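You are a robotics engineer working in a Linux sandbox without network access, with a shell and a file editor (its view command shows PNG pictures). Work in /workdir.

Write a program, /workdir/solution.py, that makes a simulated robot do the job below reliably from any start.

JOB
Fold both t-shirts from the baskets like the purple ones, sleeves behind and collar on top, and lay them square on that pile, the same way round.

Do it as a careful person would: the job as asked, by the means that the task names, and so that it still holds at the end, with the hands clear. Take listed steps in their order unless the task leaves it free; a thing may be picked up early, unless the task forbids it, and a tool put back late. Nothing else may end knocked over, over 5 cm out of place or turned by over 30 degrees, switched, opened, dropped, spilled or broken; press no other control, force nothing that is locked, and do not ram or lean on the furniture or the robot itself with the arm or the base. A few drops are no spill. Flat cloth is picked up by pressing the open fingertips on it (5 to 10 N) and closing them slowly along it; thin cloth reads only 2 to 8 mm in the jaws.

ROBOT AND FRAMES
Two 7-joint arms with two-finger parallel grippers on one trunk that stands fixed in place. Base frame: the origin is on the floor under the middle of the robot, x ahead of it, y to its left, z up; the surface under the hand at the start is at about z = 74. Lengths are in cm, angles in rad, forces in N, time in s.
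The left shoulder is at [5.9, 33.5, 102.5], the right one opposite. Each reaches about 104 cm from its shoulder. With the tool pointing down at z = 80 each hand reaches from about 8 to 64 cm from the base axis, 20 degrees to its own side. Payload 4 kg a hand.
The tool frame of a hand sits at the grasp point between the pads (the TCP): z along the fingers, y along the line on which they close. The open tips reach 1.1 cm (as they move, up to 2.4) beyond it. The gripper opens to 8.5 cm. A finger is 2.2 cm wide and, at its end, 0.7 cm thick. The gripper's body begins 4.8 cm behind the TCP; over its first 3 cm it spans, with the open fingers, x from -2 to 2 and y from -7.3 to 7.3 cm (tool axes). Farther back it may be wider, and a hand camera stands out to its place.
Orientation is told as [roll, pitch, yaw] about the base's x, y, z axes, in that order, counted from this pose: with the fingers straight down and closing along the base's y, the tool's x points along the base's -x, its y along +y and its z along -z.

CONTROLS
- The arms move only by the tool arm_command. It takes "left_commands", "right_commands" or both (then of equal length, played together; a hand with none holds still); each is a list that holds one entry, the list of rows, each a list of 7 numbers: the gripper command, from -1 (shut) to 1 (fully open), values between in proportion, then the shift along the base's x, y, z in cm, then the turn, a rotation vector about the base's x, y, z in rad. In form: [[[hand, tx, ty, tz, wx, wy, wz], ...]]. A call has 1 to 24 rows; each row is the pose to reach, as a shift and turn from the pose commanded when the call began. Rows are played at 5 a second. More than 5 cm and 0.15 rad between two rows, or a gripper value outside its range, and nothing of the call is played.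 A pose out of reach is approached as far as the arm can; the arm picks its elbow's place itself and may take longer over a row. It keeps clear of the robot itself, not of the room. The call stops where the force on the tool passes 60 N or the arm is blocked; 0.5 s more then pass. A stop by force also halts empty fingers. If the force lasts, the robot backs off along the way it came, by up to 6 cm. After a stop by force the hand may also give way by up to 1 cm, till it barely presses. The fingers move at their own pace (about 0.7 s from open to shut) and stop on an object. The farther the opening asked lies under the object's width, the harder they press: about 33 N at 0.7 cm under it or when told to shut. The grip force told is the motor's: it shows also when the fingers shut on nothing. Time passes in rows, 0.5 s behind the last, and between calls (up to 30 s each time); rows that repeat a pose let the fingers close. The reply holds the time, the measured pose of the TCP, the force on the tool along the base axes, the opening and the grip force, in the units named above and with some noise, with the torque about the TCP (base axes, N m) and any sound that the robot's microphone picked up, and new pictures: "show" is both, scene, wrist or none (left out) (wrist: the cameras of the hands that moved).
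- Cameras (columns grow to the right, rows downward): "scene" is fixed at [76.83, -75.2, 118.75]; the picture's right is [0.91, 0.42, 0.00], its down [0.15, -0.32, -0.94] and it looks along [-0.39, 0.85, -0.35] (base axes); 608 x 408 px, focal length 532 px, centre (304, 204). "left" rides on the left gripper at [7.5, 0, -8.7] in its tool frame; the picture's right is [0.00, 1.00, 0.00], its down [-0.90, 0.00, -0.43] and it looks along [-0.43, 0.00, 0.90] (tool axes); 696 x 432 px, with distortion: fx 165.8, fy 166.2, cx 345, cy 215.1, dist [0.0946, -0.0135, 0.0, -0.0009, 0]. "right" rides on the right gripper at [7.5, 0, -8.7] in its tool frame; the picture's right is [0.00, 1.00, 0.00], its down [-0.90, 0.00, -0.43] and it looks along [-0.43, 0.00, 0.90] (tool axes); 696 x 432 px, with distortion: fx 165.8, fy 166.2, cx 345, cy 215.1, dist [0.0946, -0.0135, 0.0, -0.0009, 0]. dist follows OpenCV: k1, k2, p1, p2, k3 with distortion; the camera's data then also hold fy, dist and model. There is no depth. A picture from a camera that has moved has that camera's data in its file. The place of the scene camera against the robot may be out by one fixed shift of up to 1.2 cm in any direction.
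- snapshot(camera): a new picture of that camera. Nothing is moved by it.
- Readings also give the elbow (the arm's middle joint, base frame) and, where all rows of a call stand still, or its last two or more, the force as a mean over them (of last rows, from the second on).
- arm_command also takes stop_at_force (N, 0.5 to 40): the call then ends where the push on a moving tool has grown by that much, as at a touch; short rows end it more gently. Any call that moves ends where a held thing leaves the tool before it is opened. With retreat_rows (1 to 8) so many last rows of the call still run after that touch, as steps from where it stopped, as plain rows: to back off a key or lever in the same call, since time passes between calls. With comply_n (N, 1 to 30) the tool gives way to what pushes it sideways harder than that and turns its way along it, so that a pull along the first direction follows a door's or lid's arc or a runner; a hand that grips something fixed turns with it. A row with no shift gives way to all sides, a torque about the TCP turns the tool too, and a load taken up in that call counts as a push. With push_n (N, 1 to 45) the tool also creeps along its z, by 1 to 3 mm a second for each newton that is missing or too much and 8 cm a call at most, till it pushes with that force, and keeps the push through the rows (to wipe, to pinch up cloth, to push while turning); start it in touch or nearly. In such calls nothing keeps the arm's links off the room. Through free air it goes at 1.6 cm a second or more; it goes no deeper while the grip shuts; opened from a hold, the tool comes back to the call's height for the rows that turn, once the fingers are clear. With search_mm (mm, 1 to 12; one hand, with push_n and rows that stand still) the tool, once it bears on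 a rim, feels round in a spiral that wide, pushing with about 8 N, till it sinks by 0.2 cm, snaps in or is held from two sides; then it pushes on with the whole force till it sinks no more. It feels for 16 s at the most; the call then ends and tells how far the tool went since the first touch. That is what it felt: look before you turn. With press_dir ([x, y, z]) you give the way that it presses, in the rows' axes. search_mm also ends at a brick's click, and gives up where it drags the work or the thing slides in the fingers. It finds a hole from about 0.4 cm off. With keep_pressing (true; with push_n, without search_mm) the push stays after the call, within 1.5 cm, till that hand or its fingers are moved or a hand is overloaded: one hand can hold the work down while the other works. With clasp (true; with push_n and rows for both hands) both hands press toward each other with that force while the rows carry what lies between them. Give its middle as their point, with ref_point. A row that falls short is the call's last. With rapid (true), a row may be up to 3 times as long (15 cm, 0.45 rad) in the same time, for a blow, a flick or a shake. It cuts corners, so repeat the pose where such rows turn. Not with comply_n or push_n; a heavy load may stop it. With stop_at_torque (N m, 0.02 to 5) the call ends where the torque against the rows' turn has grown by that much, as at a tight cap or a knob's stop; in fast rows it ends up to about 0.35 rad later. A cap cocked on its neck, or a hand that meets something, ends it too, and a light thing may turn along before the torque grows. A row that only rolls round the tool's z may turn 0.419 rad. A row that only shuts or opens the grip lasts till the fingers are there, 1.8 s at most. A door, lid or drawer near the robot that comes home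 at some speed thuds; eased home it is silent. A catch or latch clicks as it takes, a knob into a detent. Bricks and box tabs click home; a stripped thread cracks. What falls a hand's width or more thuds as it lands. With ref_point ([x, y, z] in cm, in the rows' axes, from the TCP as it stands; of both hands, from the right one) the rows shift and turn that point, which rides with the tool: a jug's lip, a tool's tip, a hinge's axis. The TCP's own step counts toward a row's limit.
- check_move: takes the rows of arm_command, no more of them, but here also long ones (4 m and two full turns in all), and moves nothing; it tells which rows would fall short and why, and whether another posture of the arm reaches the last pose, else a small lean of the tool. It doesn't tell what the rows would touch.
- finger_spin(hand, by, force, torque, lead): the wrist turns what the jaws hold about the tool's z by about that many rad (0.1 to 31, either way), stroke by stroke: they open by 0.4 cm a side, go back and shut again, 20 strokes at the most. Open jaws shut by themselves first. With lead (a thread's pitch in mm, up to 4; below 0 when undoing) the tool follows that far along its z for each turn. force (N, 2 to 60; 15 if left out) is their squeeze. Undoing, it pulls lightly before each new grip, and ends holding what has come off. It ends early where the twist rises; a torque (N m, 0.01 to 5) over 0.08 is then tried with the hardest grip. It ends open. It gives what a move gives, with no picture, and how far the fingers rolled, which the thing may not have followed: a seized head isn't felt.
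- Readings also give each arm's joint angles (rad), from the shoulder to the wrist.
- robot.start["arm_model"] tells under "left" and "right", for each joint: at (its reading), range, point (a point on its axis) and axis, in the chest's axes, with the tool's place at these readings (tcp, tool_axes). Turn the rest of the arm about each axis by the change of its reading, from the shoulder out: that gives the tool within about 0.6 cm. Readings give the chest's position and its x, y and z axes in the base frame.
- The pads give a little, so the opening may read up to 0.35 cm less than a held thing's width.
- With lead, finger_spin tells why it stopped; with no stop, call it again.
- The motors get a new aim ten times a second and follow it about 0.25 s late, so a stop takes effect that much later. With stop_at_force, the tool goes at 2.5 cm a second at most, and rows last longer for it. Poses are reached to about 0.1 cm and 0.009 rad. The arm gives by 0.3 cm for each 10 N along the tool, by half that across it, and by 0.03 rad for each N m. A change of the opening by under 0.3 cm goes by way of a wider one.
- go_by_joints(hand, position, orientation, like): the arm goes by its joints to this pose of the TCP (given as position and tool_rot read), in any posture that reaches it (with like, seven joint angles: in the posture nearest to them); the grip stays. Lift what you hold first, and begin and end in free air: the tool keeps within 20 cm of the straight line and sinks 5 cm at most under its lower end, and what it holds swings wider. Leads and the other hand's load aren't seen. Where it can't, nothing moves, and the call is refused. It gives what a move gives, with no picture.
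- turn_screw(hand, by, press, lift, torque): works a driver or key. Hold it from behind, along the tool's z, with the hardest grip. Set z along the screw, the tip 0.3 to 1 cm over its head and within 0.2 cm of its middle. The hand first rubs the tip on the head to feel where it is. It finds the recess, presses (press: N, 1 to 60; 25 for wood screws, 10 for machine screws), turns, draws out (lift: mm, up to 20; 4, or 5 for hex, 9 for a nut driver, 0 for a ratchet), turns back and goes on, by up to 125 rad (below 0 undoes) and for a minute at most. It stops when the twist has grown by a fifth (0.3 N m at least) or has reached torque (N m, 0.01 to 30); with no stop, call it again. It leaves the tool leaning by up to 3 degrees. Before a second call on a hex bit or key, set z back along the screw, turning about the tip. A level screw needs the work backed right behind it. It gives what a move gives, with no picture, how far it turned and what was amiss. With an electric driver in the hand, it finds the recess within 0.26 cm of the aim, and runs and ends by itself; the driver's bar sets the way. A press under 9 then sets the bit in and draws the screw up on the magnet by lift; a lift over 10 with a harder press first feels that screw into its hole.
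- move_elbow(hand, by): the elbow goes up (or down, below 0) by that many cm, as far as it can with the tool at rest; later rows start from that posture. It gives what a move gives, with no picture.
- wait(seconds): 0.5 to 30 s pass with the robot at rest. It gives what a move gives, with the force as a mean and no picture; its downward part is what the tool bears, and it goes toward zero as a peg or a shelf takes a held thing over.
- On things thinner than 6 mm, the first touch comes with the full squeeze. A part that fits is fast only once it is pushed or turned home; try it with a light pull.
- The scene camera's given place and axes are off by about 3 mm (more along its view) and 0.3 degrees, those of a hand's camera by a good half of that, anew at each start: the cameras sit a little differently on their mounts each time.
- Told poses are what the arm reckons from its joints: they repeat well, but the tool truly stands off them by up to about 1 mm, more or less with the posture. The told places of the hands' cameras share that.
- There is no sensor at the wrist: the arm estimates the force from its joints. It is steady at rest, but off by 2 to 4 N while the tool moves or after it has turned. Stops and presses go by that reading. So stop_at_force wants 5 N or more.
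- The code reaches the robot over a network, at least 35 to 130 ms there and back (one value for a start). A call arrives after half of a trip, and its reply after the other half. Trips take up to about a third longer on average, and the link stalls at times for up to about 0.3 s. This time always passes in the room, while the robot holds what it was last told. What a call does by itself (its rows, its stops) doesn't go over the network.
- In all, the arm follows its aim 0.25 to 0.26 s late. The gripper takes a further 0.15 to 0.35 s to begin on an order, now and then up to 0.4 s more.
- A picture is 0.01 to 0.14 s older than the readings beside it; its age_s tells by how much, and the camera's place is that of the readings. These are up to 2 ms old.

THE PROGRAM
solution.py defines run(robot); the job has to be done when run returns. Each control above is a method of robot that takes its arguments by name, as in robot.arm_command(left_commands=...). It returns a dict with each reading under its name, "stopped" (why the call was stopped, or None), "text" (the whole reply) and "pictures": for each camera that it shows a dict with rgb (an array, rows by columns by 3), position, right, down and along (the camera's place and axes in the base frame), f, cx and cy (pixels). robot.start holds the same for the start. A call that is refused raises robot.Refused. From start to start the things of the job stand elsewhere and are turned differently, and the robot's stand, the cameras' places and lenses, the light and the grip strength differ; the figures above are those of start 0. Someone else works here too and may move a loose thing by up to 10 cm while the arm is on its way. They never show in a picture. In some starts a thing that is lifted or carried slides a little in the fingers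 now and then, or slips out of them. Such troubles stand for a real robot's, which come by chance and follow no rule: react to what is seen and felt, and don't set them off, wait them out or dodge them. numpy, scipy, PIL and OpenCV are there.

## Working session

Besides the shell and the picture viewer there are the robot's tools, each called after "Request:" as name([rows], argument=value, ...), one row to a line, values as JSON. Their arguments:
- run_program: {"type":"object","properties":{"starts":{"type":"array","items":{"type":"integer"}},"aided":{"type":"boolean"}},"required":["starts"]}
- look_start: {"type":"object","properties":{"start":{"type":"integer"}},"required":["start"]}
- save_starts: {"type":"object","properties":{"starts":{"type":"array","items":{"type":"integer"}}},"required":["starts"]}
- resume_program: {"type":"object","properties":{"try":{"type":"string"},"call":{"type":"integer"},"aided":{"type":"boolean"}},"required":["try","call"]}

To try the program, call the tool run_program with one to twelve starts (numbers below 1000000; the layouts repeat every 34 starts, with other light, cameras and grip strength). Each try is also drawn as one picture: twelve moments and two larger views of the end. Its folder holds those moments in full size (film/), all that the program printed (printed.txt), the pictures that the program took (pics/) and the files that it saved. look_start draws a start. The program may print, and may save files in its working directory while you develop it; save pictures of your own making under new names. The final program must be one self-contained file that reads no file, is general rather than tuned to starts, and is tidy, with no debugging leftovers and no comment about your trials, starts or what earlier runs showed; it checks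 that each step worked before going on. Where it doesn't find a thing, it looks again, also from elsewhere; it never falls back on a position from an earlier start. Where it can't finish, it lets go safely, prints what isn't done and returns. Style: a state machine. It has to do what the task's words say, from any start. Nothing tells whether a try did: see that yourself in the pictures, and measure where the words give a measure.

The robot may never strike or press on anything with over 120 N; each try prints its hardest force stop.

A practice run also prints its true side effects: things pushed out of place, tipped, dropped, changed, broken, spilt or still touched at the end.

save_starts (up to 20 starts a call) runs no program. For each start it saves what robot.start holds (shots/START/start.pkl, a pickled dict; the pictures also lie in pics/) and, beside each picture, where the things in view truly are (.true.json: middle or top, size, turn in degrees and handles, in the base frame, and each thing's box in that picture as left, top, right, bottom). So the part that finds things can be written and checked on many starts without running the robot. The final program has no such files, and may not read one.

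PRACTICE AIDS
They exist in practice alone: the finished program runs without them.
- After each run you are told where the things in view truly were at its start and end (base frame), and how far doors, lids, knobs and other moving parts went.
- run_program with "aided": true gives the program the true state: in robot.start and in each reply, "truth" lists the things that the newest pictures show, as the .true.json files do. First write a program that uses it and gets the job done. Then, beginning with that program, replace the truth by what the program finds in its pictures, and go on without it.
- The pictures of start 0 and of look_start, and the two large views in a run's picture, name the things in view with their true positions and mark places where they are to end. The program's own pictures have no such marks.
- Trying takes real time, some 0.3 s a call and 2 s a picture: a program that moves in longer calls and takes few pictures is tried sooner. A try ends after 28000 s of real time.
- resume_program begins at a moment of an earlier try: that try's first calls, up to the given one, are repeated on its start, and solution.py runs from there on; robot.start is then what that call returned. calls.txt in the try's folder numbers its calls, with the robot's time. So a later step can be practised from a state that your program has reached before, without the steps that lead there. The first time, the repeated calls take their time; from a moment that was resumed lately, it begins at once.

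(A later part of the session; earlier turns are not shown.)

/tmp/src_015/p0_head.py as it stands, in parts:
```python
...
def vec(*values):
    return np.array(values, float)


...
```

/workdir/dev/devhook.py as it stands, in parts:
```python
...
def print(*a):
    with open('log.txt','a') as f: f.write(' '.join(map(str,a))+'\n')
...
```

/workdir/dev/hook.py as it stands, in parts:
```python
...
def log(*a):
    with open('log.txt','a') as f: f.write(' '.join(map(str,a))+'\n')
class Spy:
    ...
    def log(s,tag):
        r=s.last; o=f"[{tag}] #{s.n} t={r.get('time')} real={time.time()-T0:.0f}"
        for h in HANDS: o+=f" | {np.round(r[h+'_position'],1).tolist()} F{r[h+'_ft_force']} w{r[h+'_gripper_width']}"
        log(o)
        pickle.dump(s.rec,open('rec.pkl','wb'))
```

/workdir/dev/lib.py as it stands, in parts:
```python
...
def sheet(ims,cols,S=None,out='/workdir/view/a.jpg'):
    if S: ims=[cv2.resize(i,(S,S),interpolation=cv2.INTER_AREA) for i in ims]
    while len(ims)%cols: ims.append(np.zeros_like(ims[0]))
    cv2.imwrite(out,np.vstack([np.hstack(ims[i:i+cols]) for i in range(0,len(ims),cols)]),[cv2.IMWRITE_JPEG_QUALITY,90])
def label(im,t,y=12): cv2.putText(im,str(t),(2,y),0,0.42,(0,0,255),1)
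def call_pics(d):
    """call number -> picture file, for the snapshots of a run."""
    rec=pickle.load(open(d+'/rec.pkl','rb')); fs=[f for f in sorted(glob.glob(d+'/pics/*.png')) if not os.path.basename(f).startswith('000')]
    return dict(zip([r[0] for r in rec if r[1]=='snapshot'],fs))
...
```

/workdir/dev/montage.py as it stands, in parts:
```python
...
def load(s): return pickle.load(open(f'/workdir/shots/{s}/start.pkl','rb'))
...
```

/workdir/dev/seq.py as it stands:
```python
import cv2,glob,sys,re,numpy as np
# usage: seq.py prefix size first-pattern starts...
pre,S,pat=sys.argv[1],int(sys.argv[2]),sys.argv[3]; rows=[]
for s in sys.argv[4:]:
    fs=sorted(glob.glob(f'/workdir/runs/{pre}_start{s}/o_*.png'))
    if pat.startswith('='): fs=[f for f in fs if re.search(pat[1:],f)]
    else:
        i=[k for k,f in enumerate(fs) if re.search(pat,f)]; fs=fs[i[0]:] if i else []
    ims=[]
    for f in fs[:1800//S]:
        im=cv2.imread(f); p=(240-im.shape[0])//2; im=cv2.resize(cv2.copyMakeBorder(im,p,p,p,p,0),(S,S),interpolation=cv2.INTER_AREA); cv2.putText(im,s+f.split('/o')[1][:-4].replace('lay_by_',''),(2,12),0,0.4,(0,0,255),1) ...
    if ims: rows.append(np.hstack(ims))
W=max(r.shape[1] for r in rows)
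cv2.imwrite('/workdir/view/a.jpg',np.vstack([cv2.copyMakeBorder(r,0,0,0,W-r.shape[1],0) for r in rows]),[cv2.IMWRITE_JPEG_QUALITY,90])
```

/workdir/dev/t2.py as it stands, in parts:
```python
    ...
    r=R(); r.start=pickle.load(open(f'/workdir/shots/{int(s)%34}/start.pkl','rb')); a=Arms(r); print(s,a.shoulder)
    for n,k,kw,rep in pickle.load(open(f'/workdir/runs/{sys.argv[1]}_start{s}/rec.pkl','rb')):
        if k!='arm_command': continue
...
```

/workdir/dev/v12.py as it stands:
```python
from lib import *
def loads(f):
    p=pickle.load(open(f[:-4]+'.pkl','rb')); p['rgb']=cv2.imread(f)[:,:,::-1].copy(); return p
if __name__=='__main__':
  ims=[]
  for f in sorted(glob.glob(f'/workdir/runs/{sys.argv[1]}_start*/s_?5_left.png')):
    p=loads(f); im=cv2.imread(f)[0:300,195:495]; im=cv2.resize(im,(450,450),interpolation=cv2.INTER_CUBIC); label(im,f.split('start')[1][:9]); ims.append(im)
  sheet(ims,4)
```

```bash
cd /workdir/runs; cat 016_start450/log.txt | cut -c1-900
```

```text
[survey] #0 t=0.0 real=0 | [46.4, 59.3, 103.3] F[0.0, 0.0, 0.0] w8.51 | [37.0, 6.7, 101.8] F[0.0, 0.0, 0.0] w8.51
[make_room] #5 t=7.8 real=12 | [53.1, 52.2, 112.4] F[-2.0, 0.4, 2.6] w8.51 | [53.1, 4.2, 112.4] F[0.2, 0.3, -2.6] w8.51
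[next_shirt] #16 t=26.3 real=65 | [44.0, 68.2, 108.4] F[-2.1, -0.7, 2.3] w8.51 | [50.0, -11.9, 105.2] F[-1.7, 1.7, -1.2] w8.51
   seen 1 c[60.1 65.9] area 352 rect [17.6 20.2] a-10.9 c[59.7 65.1] over 2.8 print False | top 81.7 open 0.24 neck [59.6, 54.2, 74.5]
[lay_by_one_end] #18 t=29.9 real=70 | [51.1, 64.1, 105.2] F[-2.6, -0.6, 2.2] w8.51 | [43.9, -45.0, 108.5] F[0.6, 0.1, -0.4] w8.51
   grips {'left': [52, 75, 75, -5, 3, -34, 3]} end {'left': [51, 39, 76, 0, 0, -28, 0]}
[inspect] #28 t=58.2 real=304 | [51.0, 39.2, 85.8] F[-1.2, 1.4, -0.1] w3.47 | [44.0, -45.1, 108.4] F[-2.2, 0.6, -0.3] w8.51
   seen 2 c[67.9 24.7] area 604 rect [35.7 18.2] a-27.8 c[67.1 24.3] over 5.4 print False | top 79.8 open 0.41 neck [63.5, 21.2, 76.1]
[lay_by_two_ends] #31 t=63.0 real=311 | [59.0, 37.2, 111.2] F[-1.1, 0.5, -1.0] w8.51 | [53.8, 11.8, 110.6] F[0.9, 3.2, 0.9] w8.51
   grips {'left': [50, 40, 74, 0, 0, -36, 3], 'right': [76, 13, 75, 11, 28, 69, 3]} end {'left': [51, 46, 80, 0, 0, -80, 0], 'right': [51, 7, 80, 0, 0, 25, 0]}
[inspect] #39 t=85.2 real=466 | [51.0, 45.7, 89.9] F[-0.7, 0.3, -1.4] w3.55 | [51.1, 6.6, 89.9] F[-3.0, 1.1, -2.4] w3.47
   seen 3 c[58.3 23.9] area 960 rect [27.9 31.3] a-0.7 c[59.3 23.8] over 7.6 print False | top 77.7 open 0.64 neck [58.5, 24.1, 74.2]
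[lay_by_hem] #42 t=88.4 real=472 | [59.0, 37.2, 111.1] F[-0.2, 0.7, -0.9] w8.51 | [53.8, 11.9, 110.5] F[-0.9, 1.4, -1.6] w8.51
   grips {'left': [69, 38, 74, 21, 2, 6, 3], 'right': [72, 10, 75, 46, 13, 16, 3]} end {'left': [88, 41, 76, 21, 0, 0, 0], 'right': [88, 12, 76, 47, 8, 10, 0]}
[inspect] #49 t=112.1 real=617 | [87.5, 40.8, 85.4] F[-0.1, -1.0, -1.6] w3.52 | [86.9, 11.2, 84.6] F[-2.1, -1.2, 1.3] w3.47
   seen 4 c[69.1 26.4] area 1387 rect [41.3 31.8] a1.1 c[69.6 26.4] over 5.1 print False | top 76.9 open 0.92 neck [48.2, 26.2, 74.2]
[fold_sides] #52 t=116.3 real=624 | [59.0, 37.2, 111.1] F[-0.7, 1.5, -1.1] w8.51 | [53.8, 11.9, 110.4] F[-1.4, 1.3, 0.0] w8.51
   grips {'left': [87, 41, 74, 27, 1, 1, 3], 'right': [59, 45, 75, 36, 32, 41, 3]} end {'left': [88, 32, 76, 27, 24, -5, 0], 'right': [59, 30, 76, 36, 32, 41, 0]}
   seen 5 c[69.5 22.7] area 1058 rect [41.6 25.4] a7.9 c[69.9 22.6] over 2.7 print False | top 77.8 open 0.7 neck [48.2, 26.2, 74.2]
   grips {'left': [88, 13, 75, 30, -4, -9, 3], 'right': [60, 7, 74, 18, 0, 1, 3]} end {'left': [88, 21, 76, 31, -22, -3, 0], 'right': [59, 23, 76, 33, 0, 5, 0]}
   seen 6 c[70.2 25.7] area 771 rect [42.5 18. ] a2.2 c[69.5 25.7] over 1.0 print False | top 77.7 open 0.52 neck [48.3, 26.0, 74.2]
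[fold_across] #70 t=162.6 real=918 | [59.0, 37.3, 111.3] F[-0.9, 0.9, -0.2] w8.51 | [53.7, 11.9, 110.6] F[0.2, 0.7, -0.7] w8.48
   grips {'left': [89, 34, 74, 21, 1, 2, 3], 'right': [89, 18, 75, 53, 22, 22, 3]} end {'left': [58, 33, 78, 35, 1, 2, 0], 'right': [59, 17, 79, 53, 22, 22, 0]}
   seen 7 c[59.6 25. ] area 385 rect [21.4 18.7] a1.8 c[59.2 25. ] over 0.8 print False | top 79.7 open 0.27 neck [48.5, 26.0, 74.2]
[fetch_pile] #79 t=183.6 real=1050 | [52.8, 36.3, 103.2] F[-0.6, -0.4, 0.6] w8.51 | [52.8, 14.3, 103.3] F[-2.7, -0.3, -1.7] w8.51
   pile 82 True exp [89.9 65.1] 0.0 est [88.9 65. ] 0.0 true [([90.5, 65.0], -1.0), ([89.5, 64.6], 1.0)]
   pile 86 True exp [88.9 57. ] 0.0 est [90.3 57.9] 4.5 true [([91.5, 58.0], 5.0), ([90.4, 57.1], 8.0)]
   pile 88 True exp [89.  49.8] 0.9 est [89.5 50.5] -0.1 true [([91.1, 50.1], 2.0), ([89.9, 49.5], 5.0)]
   pile 90 True exp [89.1 42.5] -0.0 est [90.5 43.4] 7.5 true [([91.7, 43.6], 7.0), ([90.5, 42.6], 10.0)]
   pile 92 True exp [89.6 35.2] 1.5 est [90.1 36.6] -0.0 true [([91.7, 36.3], 2.0), ([90.4, 35.7], 5.0)]
   pile 94 True exp [89.3 28.6] -0.0 est [90.8 29. ] 7.5 true [([91.8, 29.1], 6.0), ([90.6, 28.3], 9.0)]
   pile 96 True exp [89.9 20.8] 1.5 est [90.4 22.2] -0.0 true [([91.8, 22.0], 1.0), ([90.4, 21.3], 3.0)]
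   pile 98 True exp [89.5 18.5] -0.0 est [90.  18.7] -0.0 true [([91.4, 18.4], 1.0), ([90.0, 17.7], 4.0)]
   pile 102 True exp [90.  18.7] -0.0 est [89.7 18.1] 4.5 true [([91.4, 18.4], 1.0), ([90.0, 17.7], 4.0)]
[stack] #102 t=221.5 real=1137 | [76.2, 29.6, 102.4] F[0.0, 0.8, 1.6] w8.51 | [73.2, 1.0, 102.3] F[-0.5, 1.3, -1.4] w8.51
   grips {'left': [68, 32, 75, 0, -6, 92, 4], 'right': [69, 18, 75, -1, 33, -88, 4]} end {'left': [80, 24, 80, 55, -2, 92, 0], 'right': [82, 10, 80, 49, 33, -72, 0]}
   stack 0 [[61, 32, 92, 0, -6, 92, 0], [62, 18, 92, -1, 33, -88, 0]] [31.99, 29.78, 135.41] [0.35, 0.56]
   stack 1 [[99, 26, 103, 65, -1, 91, 0], [100, 12, 103, 74, 42, -63, 0]] [39.41, 26.9, 127.31] [0.32, 0.48]
   stack 2 [[89, 25, 89, 60, -1, 92, 0], [90, 11, 89, 62, 37, -68, 0]] [38.99, 30.12, 128.41] [0.32, 0.48]
   stack 3 [[80, 24, 80, 55, -2, 92, 0], [82, 10, 80, 49, 33, -73, 0]] [40.11, 31.29, 127.1] [0.32, 0.45]
[check_stack] #116 t=246.2 real=1411 | [75.9, 24.3, 89.0] F[0.6, 1.0, 0.1] w3.52 | [77.3, 9.2, 89.0] F[-0.8, -0.1, 3.8] w3.55
   seen 8 c[90.5 18.6] area 430 rect [22.2 19.8] a3.7 c[90.4 18.6] over 0.9 print True | top 81.5 open 0.3 neck [101.9, 20.6, 77.6]
   TRUTH [{'name': 'yellow t-shirt', 'centre': [90.1, 18.7, 79.4], 'corners': [[79.4, 25.7, 79.7], [80.3, 9.1, 79.8], [101.7, 10.5, 78.1], [101.5, 27.3, 78.8]], 'top_z': 81.5, 'own_corners': [[99.0, 28.7, 79.1], [98.5, 11.0, 78.8], [92.2, 14.0, 79.4], [93.3, 26.0, 80.0]], 'lies_open': 0.3, 'neck': [101.9, 20.6, 77.6]}, {'name': 'folded purple t-shirt', 'centre': [90.0, 17.7, 77.1], 'size': [18.9, 22.9, 2.1], 'yaw': -86.0, 'tilt': 0, 'foot_top_z': [76.1, 78.2]}, {'name': 'folded purple t-shirt', 'centre': [91.4, 18.4, 75.0], 'size': [18.9, 22.9, 2.1], 'yaw': -89.0, 'tilt': 0, 'foot_top_z': [73.8, 76.2]}]
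[return_pile] #124 t=256.8 real=1429 | [81.7, 19.4, 94.8] F[-0.6, 1.3, 1.9] w8.51 | [44.1, -44.9, 108.4] F[-3.2, 1.6, -1.5] w8.51
   pile 127 True exp [89.7 18.1] 4.5 est [90.3 18.5] 1.5 true [([91.4, 18.4], 1.0), ([90.0, 17.7], 4.0)]
   pile 131 False exp [89.9 26.5] 0.3 est [89.9 26.5] 0.3 true [([91.4, 25.7], -3.0), ([90.2, 26.1], -1.0)]
   pile 136 True exp [89.9 26.5] 0.3 est [90.5 27.1] -1.7 true [([91.4, 25.7], -3.0), ([90.2, 26.1], -1.0)]
   pile 140 False exp [89.  35.1] -0.3 est [89.  35.1] -0.3 true [([90.6, 34.6], -3.0), ([89.4, 34.8], 0.0)]
   pile 144 True exp [89.  35.1] -0.3 est [89.6 36.2] 1.2 true [([90.6, 34.6], -3.0), ([89.4, 34.8], 0.0)]
   pile 148 False exp [89.3 44.2] 0.2 est [89.3 44.2] 0.2 true [([90.8, 43.2], -7.0), ([89.7, 43.8], -4.0)]
   pile 152 True exp [89.3 44.2] 0.2 est [89.9 45.5] -2.8 true [([90.8, 43.2], -7.0), ([89.7, 43.8], -4.0)]
   pile 156 True exp [89.1 53.6] -0.6 est [89.3 54.5] 0.4 true [([91.0, 52.4], -7.0), ([89.9, 53.3], -4.0)]
   pile 158 True exp [88.9 61.2] 0.1 est [90.3 61.6] -5.9 true [([91.5, 59.8], -13.0), ([90.4, 60.7], -9.0)]
   pile 162 True exp [90.3 61.6] -5.9 est [90.6 62.2] -7.4 true [([91.5, 59.8], -13.0), ([90.4, 60.7], -9.0)]
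[next_shirt] #162 t=330.7 real=1634 | [73.6, 65.7, 105.5] F[-1.3, -0.2, 0.2] w8.51 | [65.2, 26.7, 106.2] F[-0.1, -1.4, -1.0] w8.51
[end] #162 t=330.7 real=1634 | [73.6, 65.7, 105.5] F[-1.3, -0.2, 0.2] w8.51 | [65.2, 26.7, 106.2] F[-0.1, -1.4, -1.0] w8.51
```

```bash
cd /workdir/runs; for s in 449 454; do echo == $s; sed -n '/fold_across\]/,$p' 016_start$s/log.txt | cut -c1-330 | head -24; done; grep -h TRUTH 016_start*/log.txt | cut -c1-700 | sed "s/'name': //g; s/'size': \[18.9, 22.9, 2.1\], //g; s/'tilt': 0, //g; s/folded purple t-shirt/P/g"
```

```text
== 449
[fold_across] #69 t=153.9 real=852 | [43.6, 44.1, 112.2] F[1.0, 0.8, -1.2] w8.53 | [35.7, 18.7, 110.8] F[-0.2, 0.3, 1.8] w8.48
   grips {'left': [69, 40, 74, -3, 0, 0, 3], 'right': [69, 25, 75, 32, 6, 10, 3]} end {'left': [36, 40, 78, 0, 0, 0, 0], 'right': [36, 25, 79, 35, 6, 10, 0]}
   seen 7 c[38.3 32.1] area 372 rect [20.8 18.2] a-1.2 c[38. 32.] over 0.7 print False | top 80.0 open 0.25 neck [27.5, 32.4, 74.2]
[fetch_pile] #78 t=173.3 real=980 | [39.6, 43.1, 104.8] F[0.8, 1.5, -2.6] w8.53 | [31.5, 21.1, 103.3] F[-0.4, -1.1, 1.0] w8.53
   pile 81 True exp [63.9 69.8] 0.0 est [64.2 69.9] 2.0 true [([65.5, 70.0], -1.0), ([64.5, 69.6], 1.0)]
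   pile 85 True exp [63.8 61.9] 2.0 est [63.8 63.3] 0.0 true [([65.2, 63.2], -2.0), ([64.2, 62.6], 1.0)]
   pile 87 True exp [64.  55.3] 1.6 est [64.5 55.3] 5.6 true [([66.3, 55.6], 2.0), ([65.1, 54.7], 5.0)]
   pile 89 True exp [64.2 47.2] 2.7 est [64.7 49. ] 0.2 true [([66.3, 49.7], 0.0), ([65.1, 48.2], 2.0)]
   pile 91 True exp [64.2 41.4] 1.6 est [64.2 43.5] 0.1 true [([66.0, 45.2], 2.0), ([64.8, 42.4], 4.0)]
   pile 93 True exp [64.2 41.4] 1.6 est [64.2 43. ] 5.6 true [([65.7, 44.9], 4.0), ([64.5, 41.9], 5.0)]
   pile 95 True exp [64.3 41.4] 4.0 est [64.3 43. ] 5.5 true [([65.7, 44.9], 4.0), ([64.5, 41.9], 5.0)]
   !! 96 arm_command stopped in row 3 (left hand): the force on the tool passed its limit at 63 N (the readings are from after the stop); the commanded pose is now the measured one []
TROUBLE fetch_pile Trouble('stopped in row 3 (left hand): the force on the tool passed its limit at 63 N (the readings are from after the stop); the commanded pose is now the measured one') [[64, 52, 76, -1, -16, -41, 0], [38, 12, 104, 27, 31, 49, 8]]
[recover] #96 t=203.2 real=1046 | [64.0, 52.8, 78.6] F[-3.7, -0.2, 6.6] w0.0 | [37.4, 11.1, 105.8] F[0.2, 0.0, -0.8] w8.53
[return_pile] #97 t=207.2 real=1052 | [64.2, 52.9, 85.8] F[1.3, -0.6, -0.4] w3.48 | [37.4, 11.2, 113.5] F[-1.6, 0.7, -0.7] w3.51
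   pile 100 True exp [64.3 43. ] 5.5 est [64.  40.8] 10.5 true [([65.8, 45.0], 3.0), ([64.3, 40.7], 9.0)]
   pile 104 True exp [64.5 49.1] 3.7 est [65.1 48.8] -7.3 true [([66.1, 48.0], -2.0), ([65.3, 48.4], -3.0)]
   pile 106 True exp [64.1 56.9] 0.1 est [64.7 56.9] 4.6 true [([66.0, 56.6], 4.0), ([64.9, 56.4], 4.0)]
   pile 108 True exp [64.3 64.9] 2.5 est [64.7 65.3] -1.0 true [([65.6, 64.4], -2.0), ([64.7, 64.7], -2.0)]
   pile 113 True exp [64.7 65.3] -1.0 est [64.2 64.7] 0.0 true [([65.6, 64.4], -2.0), ([64.7, 64.7], -2.0)]
[inspect] #113 t=231.4 real=1100 | [56.0, 76.4, 103.1] F[0.4, 1.9, 0.8] w8.53 | [47.0, 36.0, 103.0] F[0.2, -1.5, 0.9] w8.53
   seen 8 c[38.2 32.1] area 374 rect [21.2 17.9] a-1.0 c[37.8 32.1] over 0.6 print False | top 80.0 open 0.25 neck [27.5, 32.4, 74.2]
[lay_by_one_end] #117 t=237.1 real=1109 | [43.6, 44.1, 112.1] F[-0.6, 2.0, -0.3] w8.53 | [35.6, 18.7, 111.0] F[0.5, -1.6, 0.2] w8.53
   grips {'left': [47, 39, 74, 0, 0, -139, 3]} end {'left': [34, 46, 76, -3, 1, -38, 0]}
== 454
[fold_across] #69 t=152.8 real=972 | [46.8, 23.4, 111.7] F[0.1, -1.1, -0.5] w8.48 | [44.2, 1.4, 111.2] F[0.9, 0.9, -1.9] w8.53
   grips {'left': [74, 20, 74, 0, 0, 27, 3], 'right': [73, 4, 74, 15, -1, -3, 3]} end {'left': [43, 22, 78, 14, -2, 27, 0], 'right': [42, 5, 78, 35, -2, -3, 0]}
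   seen 7 c[44.8 13.5] area 437 rect [22.1 20. ] a-4.2 c[44.7 13.5] over 1.1 print False | top 79.3 open 0.3 neck [33.6, 13.5, 74.2]
[fetch_pile] #79 t=175.3 real=1147 | [42.9, 24.8, 104.1] F[-0.6, -1.5, -1.1] w8.53 | [37.6, 2.8, 103.3] F[0.8, 0.7, -2.0] w8.53
   pile 83 True exp [74.5 49.5] 1.0 est [74.  49.6] 0.0 true [([75.5, 50.0], -1.0), ([74.5, 49.6], 1.0)]
   pile 87 True exp [74.  42.1] 0.0 est [74.  43.5] 0.0 true [([75.6, 43.7], -1.0), ([74.7, 42.9], 2.0)]
   pile 91 True exp [74.  43.5] 0.0 est [74.4 43.4] 1.5 true [([75.6, 43.7], -1.0), ([74.7, 42.8], 2.0)]
[stack] #91 t=193.8 real=1182 | [67.9, 54.6, 103.5] F[-0.2, 0.3, 1.1] w8.53 | [57.0, 22.1, 102.4] F[-0.3, 0.4, 0.1] w8.53
   grips {'left': [55, 20, 75, 1, 15, 86, 4], 'right': [54, 5, 75, 3, 39, -94, 4]} end {'left': [65, 51, 80, 53, 19, 99, 0], 'right': [66, 35, 80, 43, 47, -67, 0]}
   stack 0 [[48, 21, 92, 1, 15, 86, 0], [47, 6, 93, 3, 39, -94, 0]] [19.1, 14.59, 138.0] [0.63, 0.53]
   stack 1 [[85, 51, 103, 53, 19, 100, 0], [85, 36, 103, 65, 57, -52, 0]] [32.0, 32.11, 135.49] [0.53, 0.48]
   stack 2 [[74, 51, 89, 53, 19, 100, 0], [75, 36, 89, 55, 51, -59, 0]] [32.21, 39.89, 134.71] [0.53, 0.48]
   stack 3 [[65, 51, 80, 53, 19, 99, 0], [66, 35, 80, 44, 47, -67, 0]] [35.78, 44.48, 129.9] [0.53, 0.48]
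[check_stack] #105 t=217.4 real=1422 | [60.8, 50.2, 89.1] F[0.2, -2.9, -4.5] w3.53 | [61.6, 33.8, 88.6] F[-2.3, -0.5, -0.9] w3.49
   seen 8 c[87.3 59.4] area 1351 rect [48.3 18.6] a-50.8 c[91.7 59.4] over 30.4 print False | top 81.6 open 0.34 neck [86.8, 44.0, 77.3]
TROUBLE check_stack Trouble('the shirt is not on the pile') [[66, 54, 105, 13, 0, 0, 8], [58, 23, 104, 24, 15, 0, 8]]
[recover] #109 t=232.1 real=1444 | [65.8, 54.4, 107.1] F[0.1, 1.4, -0.1] w8.53 | [57.4, 22.1, 106.6] F[-1.5, -0.5, 0.4] w8.53
[return_pile] #110 t=234.8 real=1447 | [65.8, 54.3, 114.5] F[-0.1, 2.6, -0.1] w3.49 | [57.3, 22.0, 114.1] F[-0.2, -0.1, -0.7] w3.53
   pile 114 True exp [74.4 43.4] 1.5 est [74.1 40. ] 2.0 true [([75.6, 43.7], -1.0), ([74.7, 42.8], 2.0)]
   pile 118 True exp [74.  45.5] 0.4 est [74.5 44.8] -0.1 true [([75.7, 44.7], -2.0), ([74.8, 45.0], 0.0)]
   pile 122 True exp [74.5 44.8] -0.1 est [74.  42.4] -0.1 true [([75.7, 44.7], -2.0), ([74.8, 45.0], 0.0)]
   pile 126 True exp [74.  45.5] -0.0 est [74.7 44.7] -3.0 true [([75.7, 44.8], -2.0), ([74.8, 45.0], 0.0)]
   pile 130 True exp [74.7 44.7] -3.0 est [74.2 42.5] -0.0 true [([75.7, 44.8], -2.0), ([74.8, 45.1], 0.0)]
   pile 134 True exp [74.  45.5] -0.0 est [74.7 44.8] -6.0 true [([75.7, 44.8], -2.0), ([74.8, 45.1], 0.0)]
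   TRUTH [{'yellow t-shirt', 'centre': [84.2, 26.0, 79.5], 'corners': [[73.6, 34.4, 79.7], [75.5, 15.4, 79.9], [96.2, 17.7, 78.4], [94.3, 37.0, 79.4]], 'top_z': 81.4, 'own_corners': [[92.1, 33.7, 79.2], [92.4, 20.7, 79.1], [87.3, 19.3, 79.5], [83.6, 30.4, 79.0]], 'lies_open': 0.31, 'neck': [96.1, 27.4, 78.0]}, {'P', 'centre': [84.5, 25.7, 77.1], 'yaw': -87.0, 'foot_top_z': [76.1, 78.2]}, {'P', 'centre': [85.7, 27.0, 75.0], 'yaw': -90.0, 'foot_top_z': [73.8, 76.2]}]
   TRUTH [{'yellow t-shirt', 'centre': [90.1, 18.7, 79.4], 'corners': [[79.4, 25.7, 79.7], [80.3, 9.1, 79.8], [101.7, 10.5, 78.1], [101.5, 27.3, 78.8]], 'top_z': 81.5, 'own_corners': [[99.0, 28.7, 79.1], [98.5, 11.0, 78.8], [92.2, 14.0, 79.4], [93.3, 26.0, 80.0]], 'lies_open': 0.3, 'neck': [101.9, 20.6, 77.6]}, {'P', 'centre': [90.0, 17.7, 77.1], 'yaw': -86.0, 'foot_top_z': [76.1, 78.2]}, {'P', 'centre': [91.4, 18.4, 75.0], 'yaw': -89.0, 'foot_top_z': [73.8, 76.2]}]
   TRUTH [{'yellow t-shirt', 'centre': [84.0, 30.1, 79.2], 'corners': [[73.3, 39.5, 79.9], [74.5, 20.2, 80.6], [95.9, 20.1, 78.4], [94.9, 40.8, 77.1]], 'top_z': 81.1, 'own_corners': [[89.1, 40.9, 74.2], [90.7, 20.0, 75.9], [89.3, 22.0, 78.8], [87.9, 34.9, 78.9]], 'lies_open': 0.35, 'neck': [96.5, 31.0, 77.2]}, {'P', 'centre': [84.5, 29.5, 77.1], 'yaw': -89.0, 'foot_top_z': [76.1, 78.2]}, {'P', 'centre': [85.5, 29.9, 75.0], 'yaw': -91.0, 'foot_top_z': [73.8, 76.2]}]
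   TRUTH [{'yellow t-shirt', 'centre': [69.1, 34.6, 79.5], 'corners': [[59.2, 25.4, 79.9], [80.4, 24.6, 78.8], [80.6, 44.3, 78.1], [59.7, 44.4, 80.2]], 'top_z': 81.9, 'own_corners': [[76.6, 44.3, 78.5], [75.4, 30.3, 79.9], [71.3, 24.4, 79.3], [73.3, 37.9, 78.8]], 'lies_open': 0.32, 'neck': [81.3, 33.3, 77.8]}, {'P', 'centre': [69.5, 34.5, 77.1], 'yaw': -89.0, 'foot_top_z': [76.1, 78.2]}, {'P', 'centre': [70.5, 34.9, 75.0], 'yaw': -91.0, 'foot_top_z': [73.8, 76.2]}]
   TRUTH [{'yellow t-shirt', 'centre': [88.7, 16.7, 79.5], 'corners': [[77.7, 25.9, 80.6], [79.5, 6.3, 80.3], [102.7, 7.2, 78.1], [101.2, 26.7, 76.9]], 'top_z': 81.6, 'own_corners': [[91.3, 26.3, 77.6], [93.6, 9.0, 78.4], [94.2, 11.3, 78.8], [91.2, 21.9, 78.8]], 'lies_open': 0.35, 'neck': [101.9, 17.8, 76.2]}, {'P', 'centre': [89.9, 15.9, 77.1], 'yaw': -86.0, 'foot_top_z': [76.1, 78.2]}, {'P', 'centre': [91.3, 17.4, 75.0], 'yaw': -88.0, 'foot_top_z': [73.8, 76.2]}]
   TRUTH [{'yellow t-shirt', 'centre': [64.0, 33.5, 79.7], 'corners': [[54.3, 41.9, 78.7], [54.4, 23.5, 80.2], [75.5, 24.7, 78.1], [76.9, 42.0, 79.1]], 'top_z': 83.0, 'own_corners': [[71.2, 40.6, 78.5], [69.2, 25.2, 78.9], [68.0, 29.9, 78.7], [68.5, 40.0, 79.6]], 'lies_open': 0.32, 'neck': [76.8, 33.6, 77.5]}, {'P', 'centre': [64.6, 32.8, 77.1], 'yaw': -85.0, 'foot_top_z': [76.1, 78.2]}, {'P', 'centre': [65.9, 33.6, 75.0], 'yaw': -87.0, 'foot_top_z': [73.8, 76.2]}]
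```

```bash
cd /workdir/dev; python3 seq.py 016 180 '=.' 444 446 449 460 465 473 454
```

```text
(no output)
```

View /workdir/view/a.jpg

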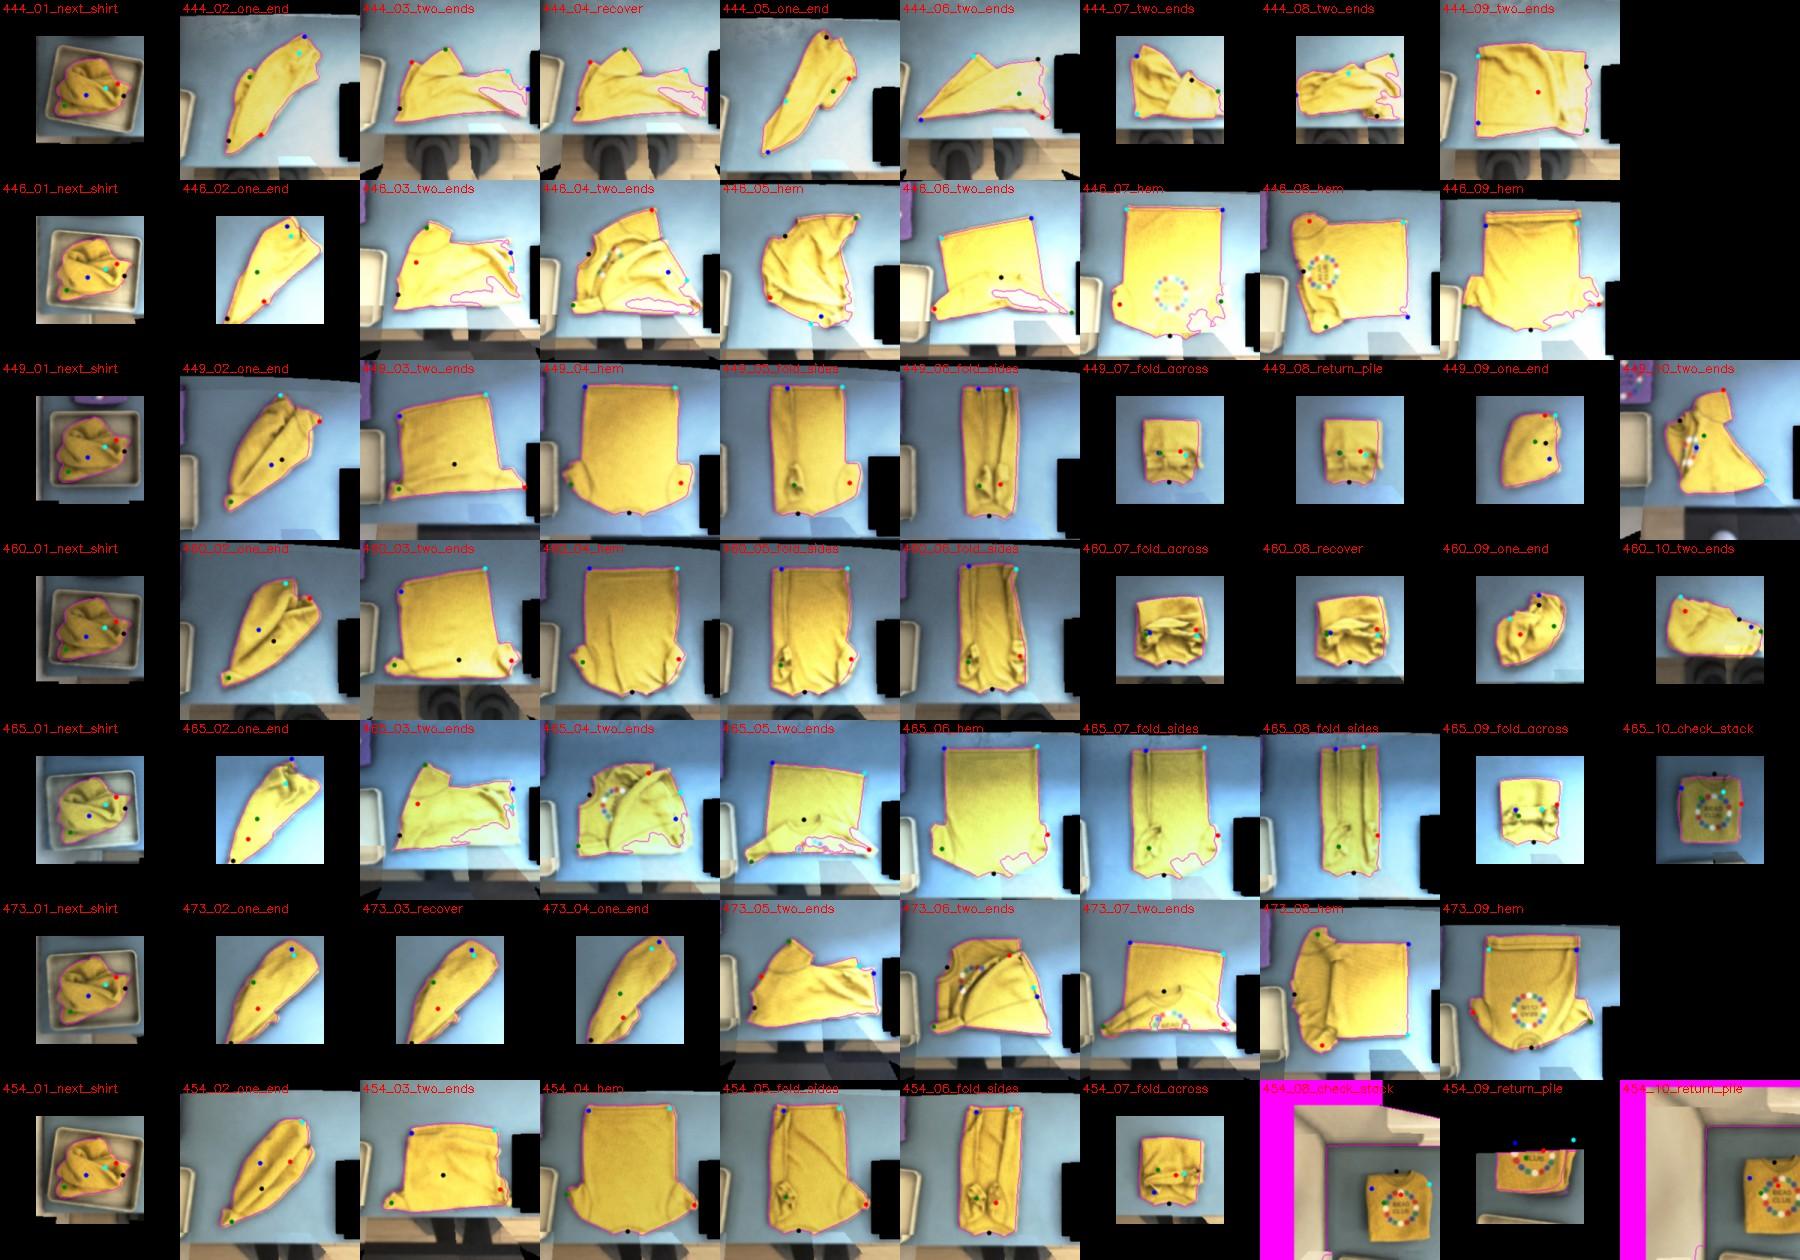

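```bash
cd /workdir/dev; cat > t5.py <<'E'
from lib import *
d='/workdir/runs/016_start449'
rec=pickle.load(open(d+'/rec.pkl','rb'))
for n,k,kw,r in rec:
    if 82<=n<=96 and k=='arm_command':
        print(n,len(kw.get('left_commands',[[]])[0]),r['left_position'],np.round(np.degrees(r['left_tool_rot'])),r['left_ft_force'],r['left_moment'],r['left_elbow'],r['left_joint angles'])
cp=call_pics(d); ims=[]
for n in (85,87,89,91,93,95):
    im=cv2.imread(cp[n]); im=cv2.resize(im[40:280,200:520],(560,420),interpolation=cv2.INTER_CUBIC); label(im,n); ims.append(im)
sheet(ims,3)
E
python3 t5.py
```

```text
82 10 [63.93, 81.72, 81.58] [-11.  11. 136.] [1.7, 2.1, -3.1] [-0.41, 0.06, -0.19] [33.1, 61.01, 118.39] [-0.789, 1.185, -0.066, 0.609, -0.122, 1.157, 1.555]
83 1 [63.83, 81.82, 77.63] [-11.  10. 136.] [-0.3, 0.9, -0.2] [-0.19, -0.05, -0.11] [33.31, 61.61, 116.91] [-0.794, 1.222, -0.075, 0.656, -0.122, 1.07, 1.58]
84 6 [63.56, 73.26, 77.92] [ -3.  23. 137.] [0.0, 2.5, 4.9] [0.05, -0.09, 0.07] [30.9, 62.77, 118.82] [-0.86, 1.176, -0.215, 0.827, -0.234, 1.093, 1.63]
86 7 [62.61, 66.18, 77.14] [  3.  19. 137.] [1.2, 0.1, -2.1] [-0.06, 0.0, -0.03] [33.01, 59.31, 121.2] [-0.757, 1.112, -0.18, 0.967, -0.195, 1.082, 1.529]
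88 7 [65.37, 58.96, 78.34] [  6.  15. 139.] [-1.0, 7.0, 7.2] [-0.22, -0.07, -0.02] [36.19, 54.41, 122.49] [-0.6, 1.079, -0.14, 0.979, -0.169, 1.11, 1.346]
90 7 [64.58, 53.24, 78.55] [ 10.  11. 138.] [3.4, 12.4, 20.2] [0.15, 0.34, -0.1] [38.1, 50.69, 123.2] [-0.49, 1.058, -0.096, 1.005, -0.166, 1.175, 1.269]
92 4 [63.91, 52.72, 78.56] [ 10.  11. 137.] [9.2, 13.3, 30.0] [0.36, -0.01, -0.07] [37.62, 50.7, 123.89] [-0.496, 1.038, -0.105, 1.052, -0.166, 1.145, 1.274]
94 4 [64.03, 52.77, 78.5] [ 12.  10. 141.] [-9.9, 11.0, 48.5] [0.29, 0.65, -0.1] [38.4, 50.6, 122.79] [-0.483, 1.068, -0.087, 0.988, -0.171, 1.211, 1.211]
96 4 [64.04, 52.77, 78.56] [ 13.  10. 141.] [-3.7, -0.2, 6.6] [-0.02, 0.0, -0.08] [38.38, 51.1, 122.28] [-0.494, 1.082, -0.098, 0.96, -0.173, 1.244, 1.216]
```

View /workdir/view/a.jpg

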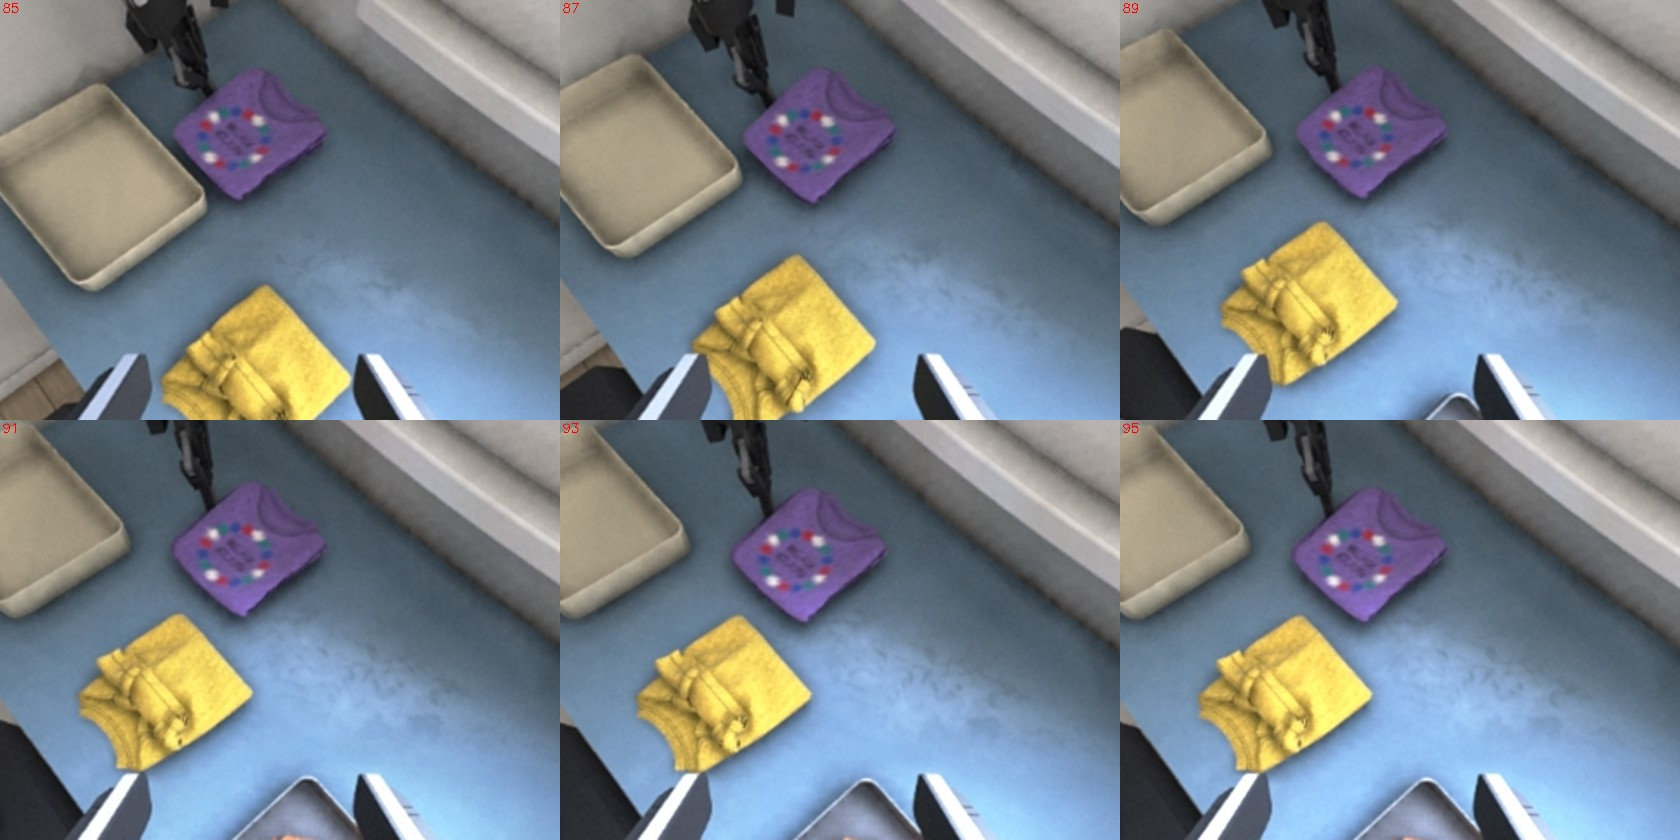

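```bash
cd /workdir/dev; cat > v13.py <<'E'
from lib import *
from v12 import loads
ims=[]
for d in sorted(glob.glob(f'/workdir/runs/{sys.argv[1]}_start*')):
    for f in sorted(glob.glob(d+'/s_?4_scene.png')):
        p=loads(f); L=[l for l in open(d+'/log.txt') if 'TRUTH' in l]
        t=eval(L[int(f[-12])-1].split('TRUTH')[1]); c=np.array([x for x in t if 'purple' in x['name']][0]['centre'])
        r=c-p['position']; z=r@p['along']; u=p['cx']+p['f']*(r@p['right'])/z; v=p['cy']+p['f']*(r@p['down'])/z; R=int(p['f']*19/z)
        im=cv2.getRectSubPix(cv2.imread(f),(2*R,int(1.3*R)),(float(u),float(v))); im=cv2.resize(im,(480,312),interpolation=cv2.INTER_CUBIC); label(im,f.split('start')[1][:9]); ims.append(im)
sheet(ims,3)
E
python3 v13.py 016
```

```text
(no output)
```

View /workdir/view/a.jpg

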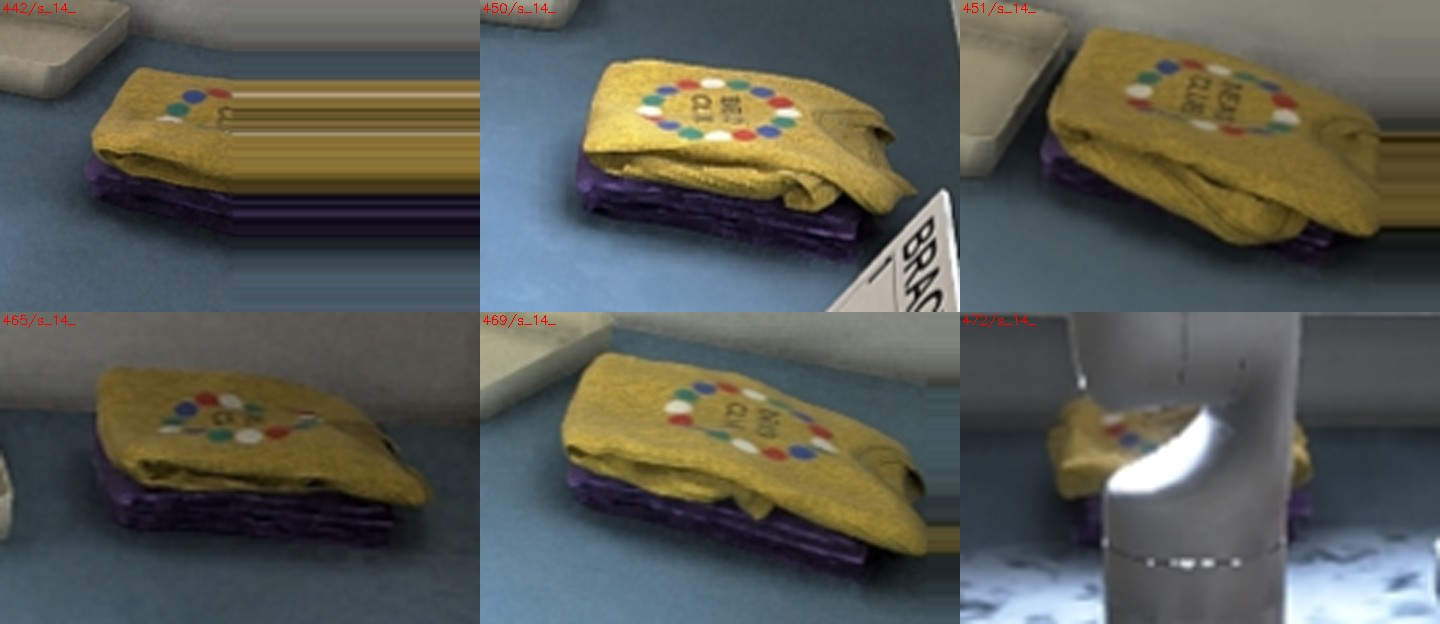

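```bash
cd /workdir/dev; cat > v14.py <<'E'
from lib import *
from v12 import loads
ims=[]
for s in sys.argv[2:]:
    d=f'/workdir/runs/{sys.argv[1]}_start{s}'
    L=[l for l in open(d+'/log.txt') if l.startswith('   stack ')]
    for i in range(4):
        f=d+f'/s_1{i}_scene.png'; p=loads(f); P=np.array(eval(L[i][L[i].index('[['):L[i].index(']]')+2]))[:,:3].mean(0); c=P-vec(0,0,[8,11,4,0][i])+vec([0,0,4,9][i],0,0)
        r=c-p['position']; z=r@p['along']; u=p['cx']+p['f']*(r@p['right'])/z; v=p['cy']+p['f']*(r@p['down'])/z; R=int(p['f']*19/z)
        im=cv2.getRectSubPix(cv2.imread(f),(2*R,int(1.7*R)),(float(u),float(v))); im=cv2.resize(im,(400,340),interpolation=cv2.INTER_CUBIC); label(im,f.split('start')[1][:9]); ims.append(im)
sheet(ims,4)
E
python3 v14.py 016 450 465 472
```

```text
(no output)
```

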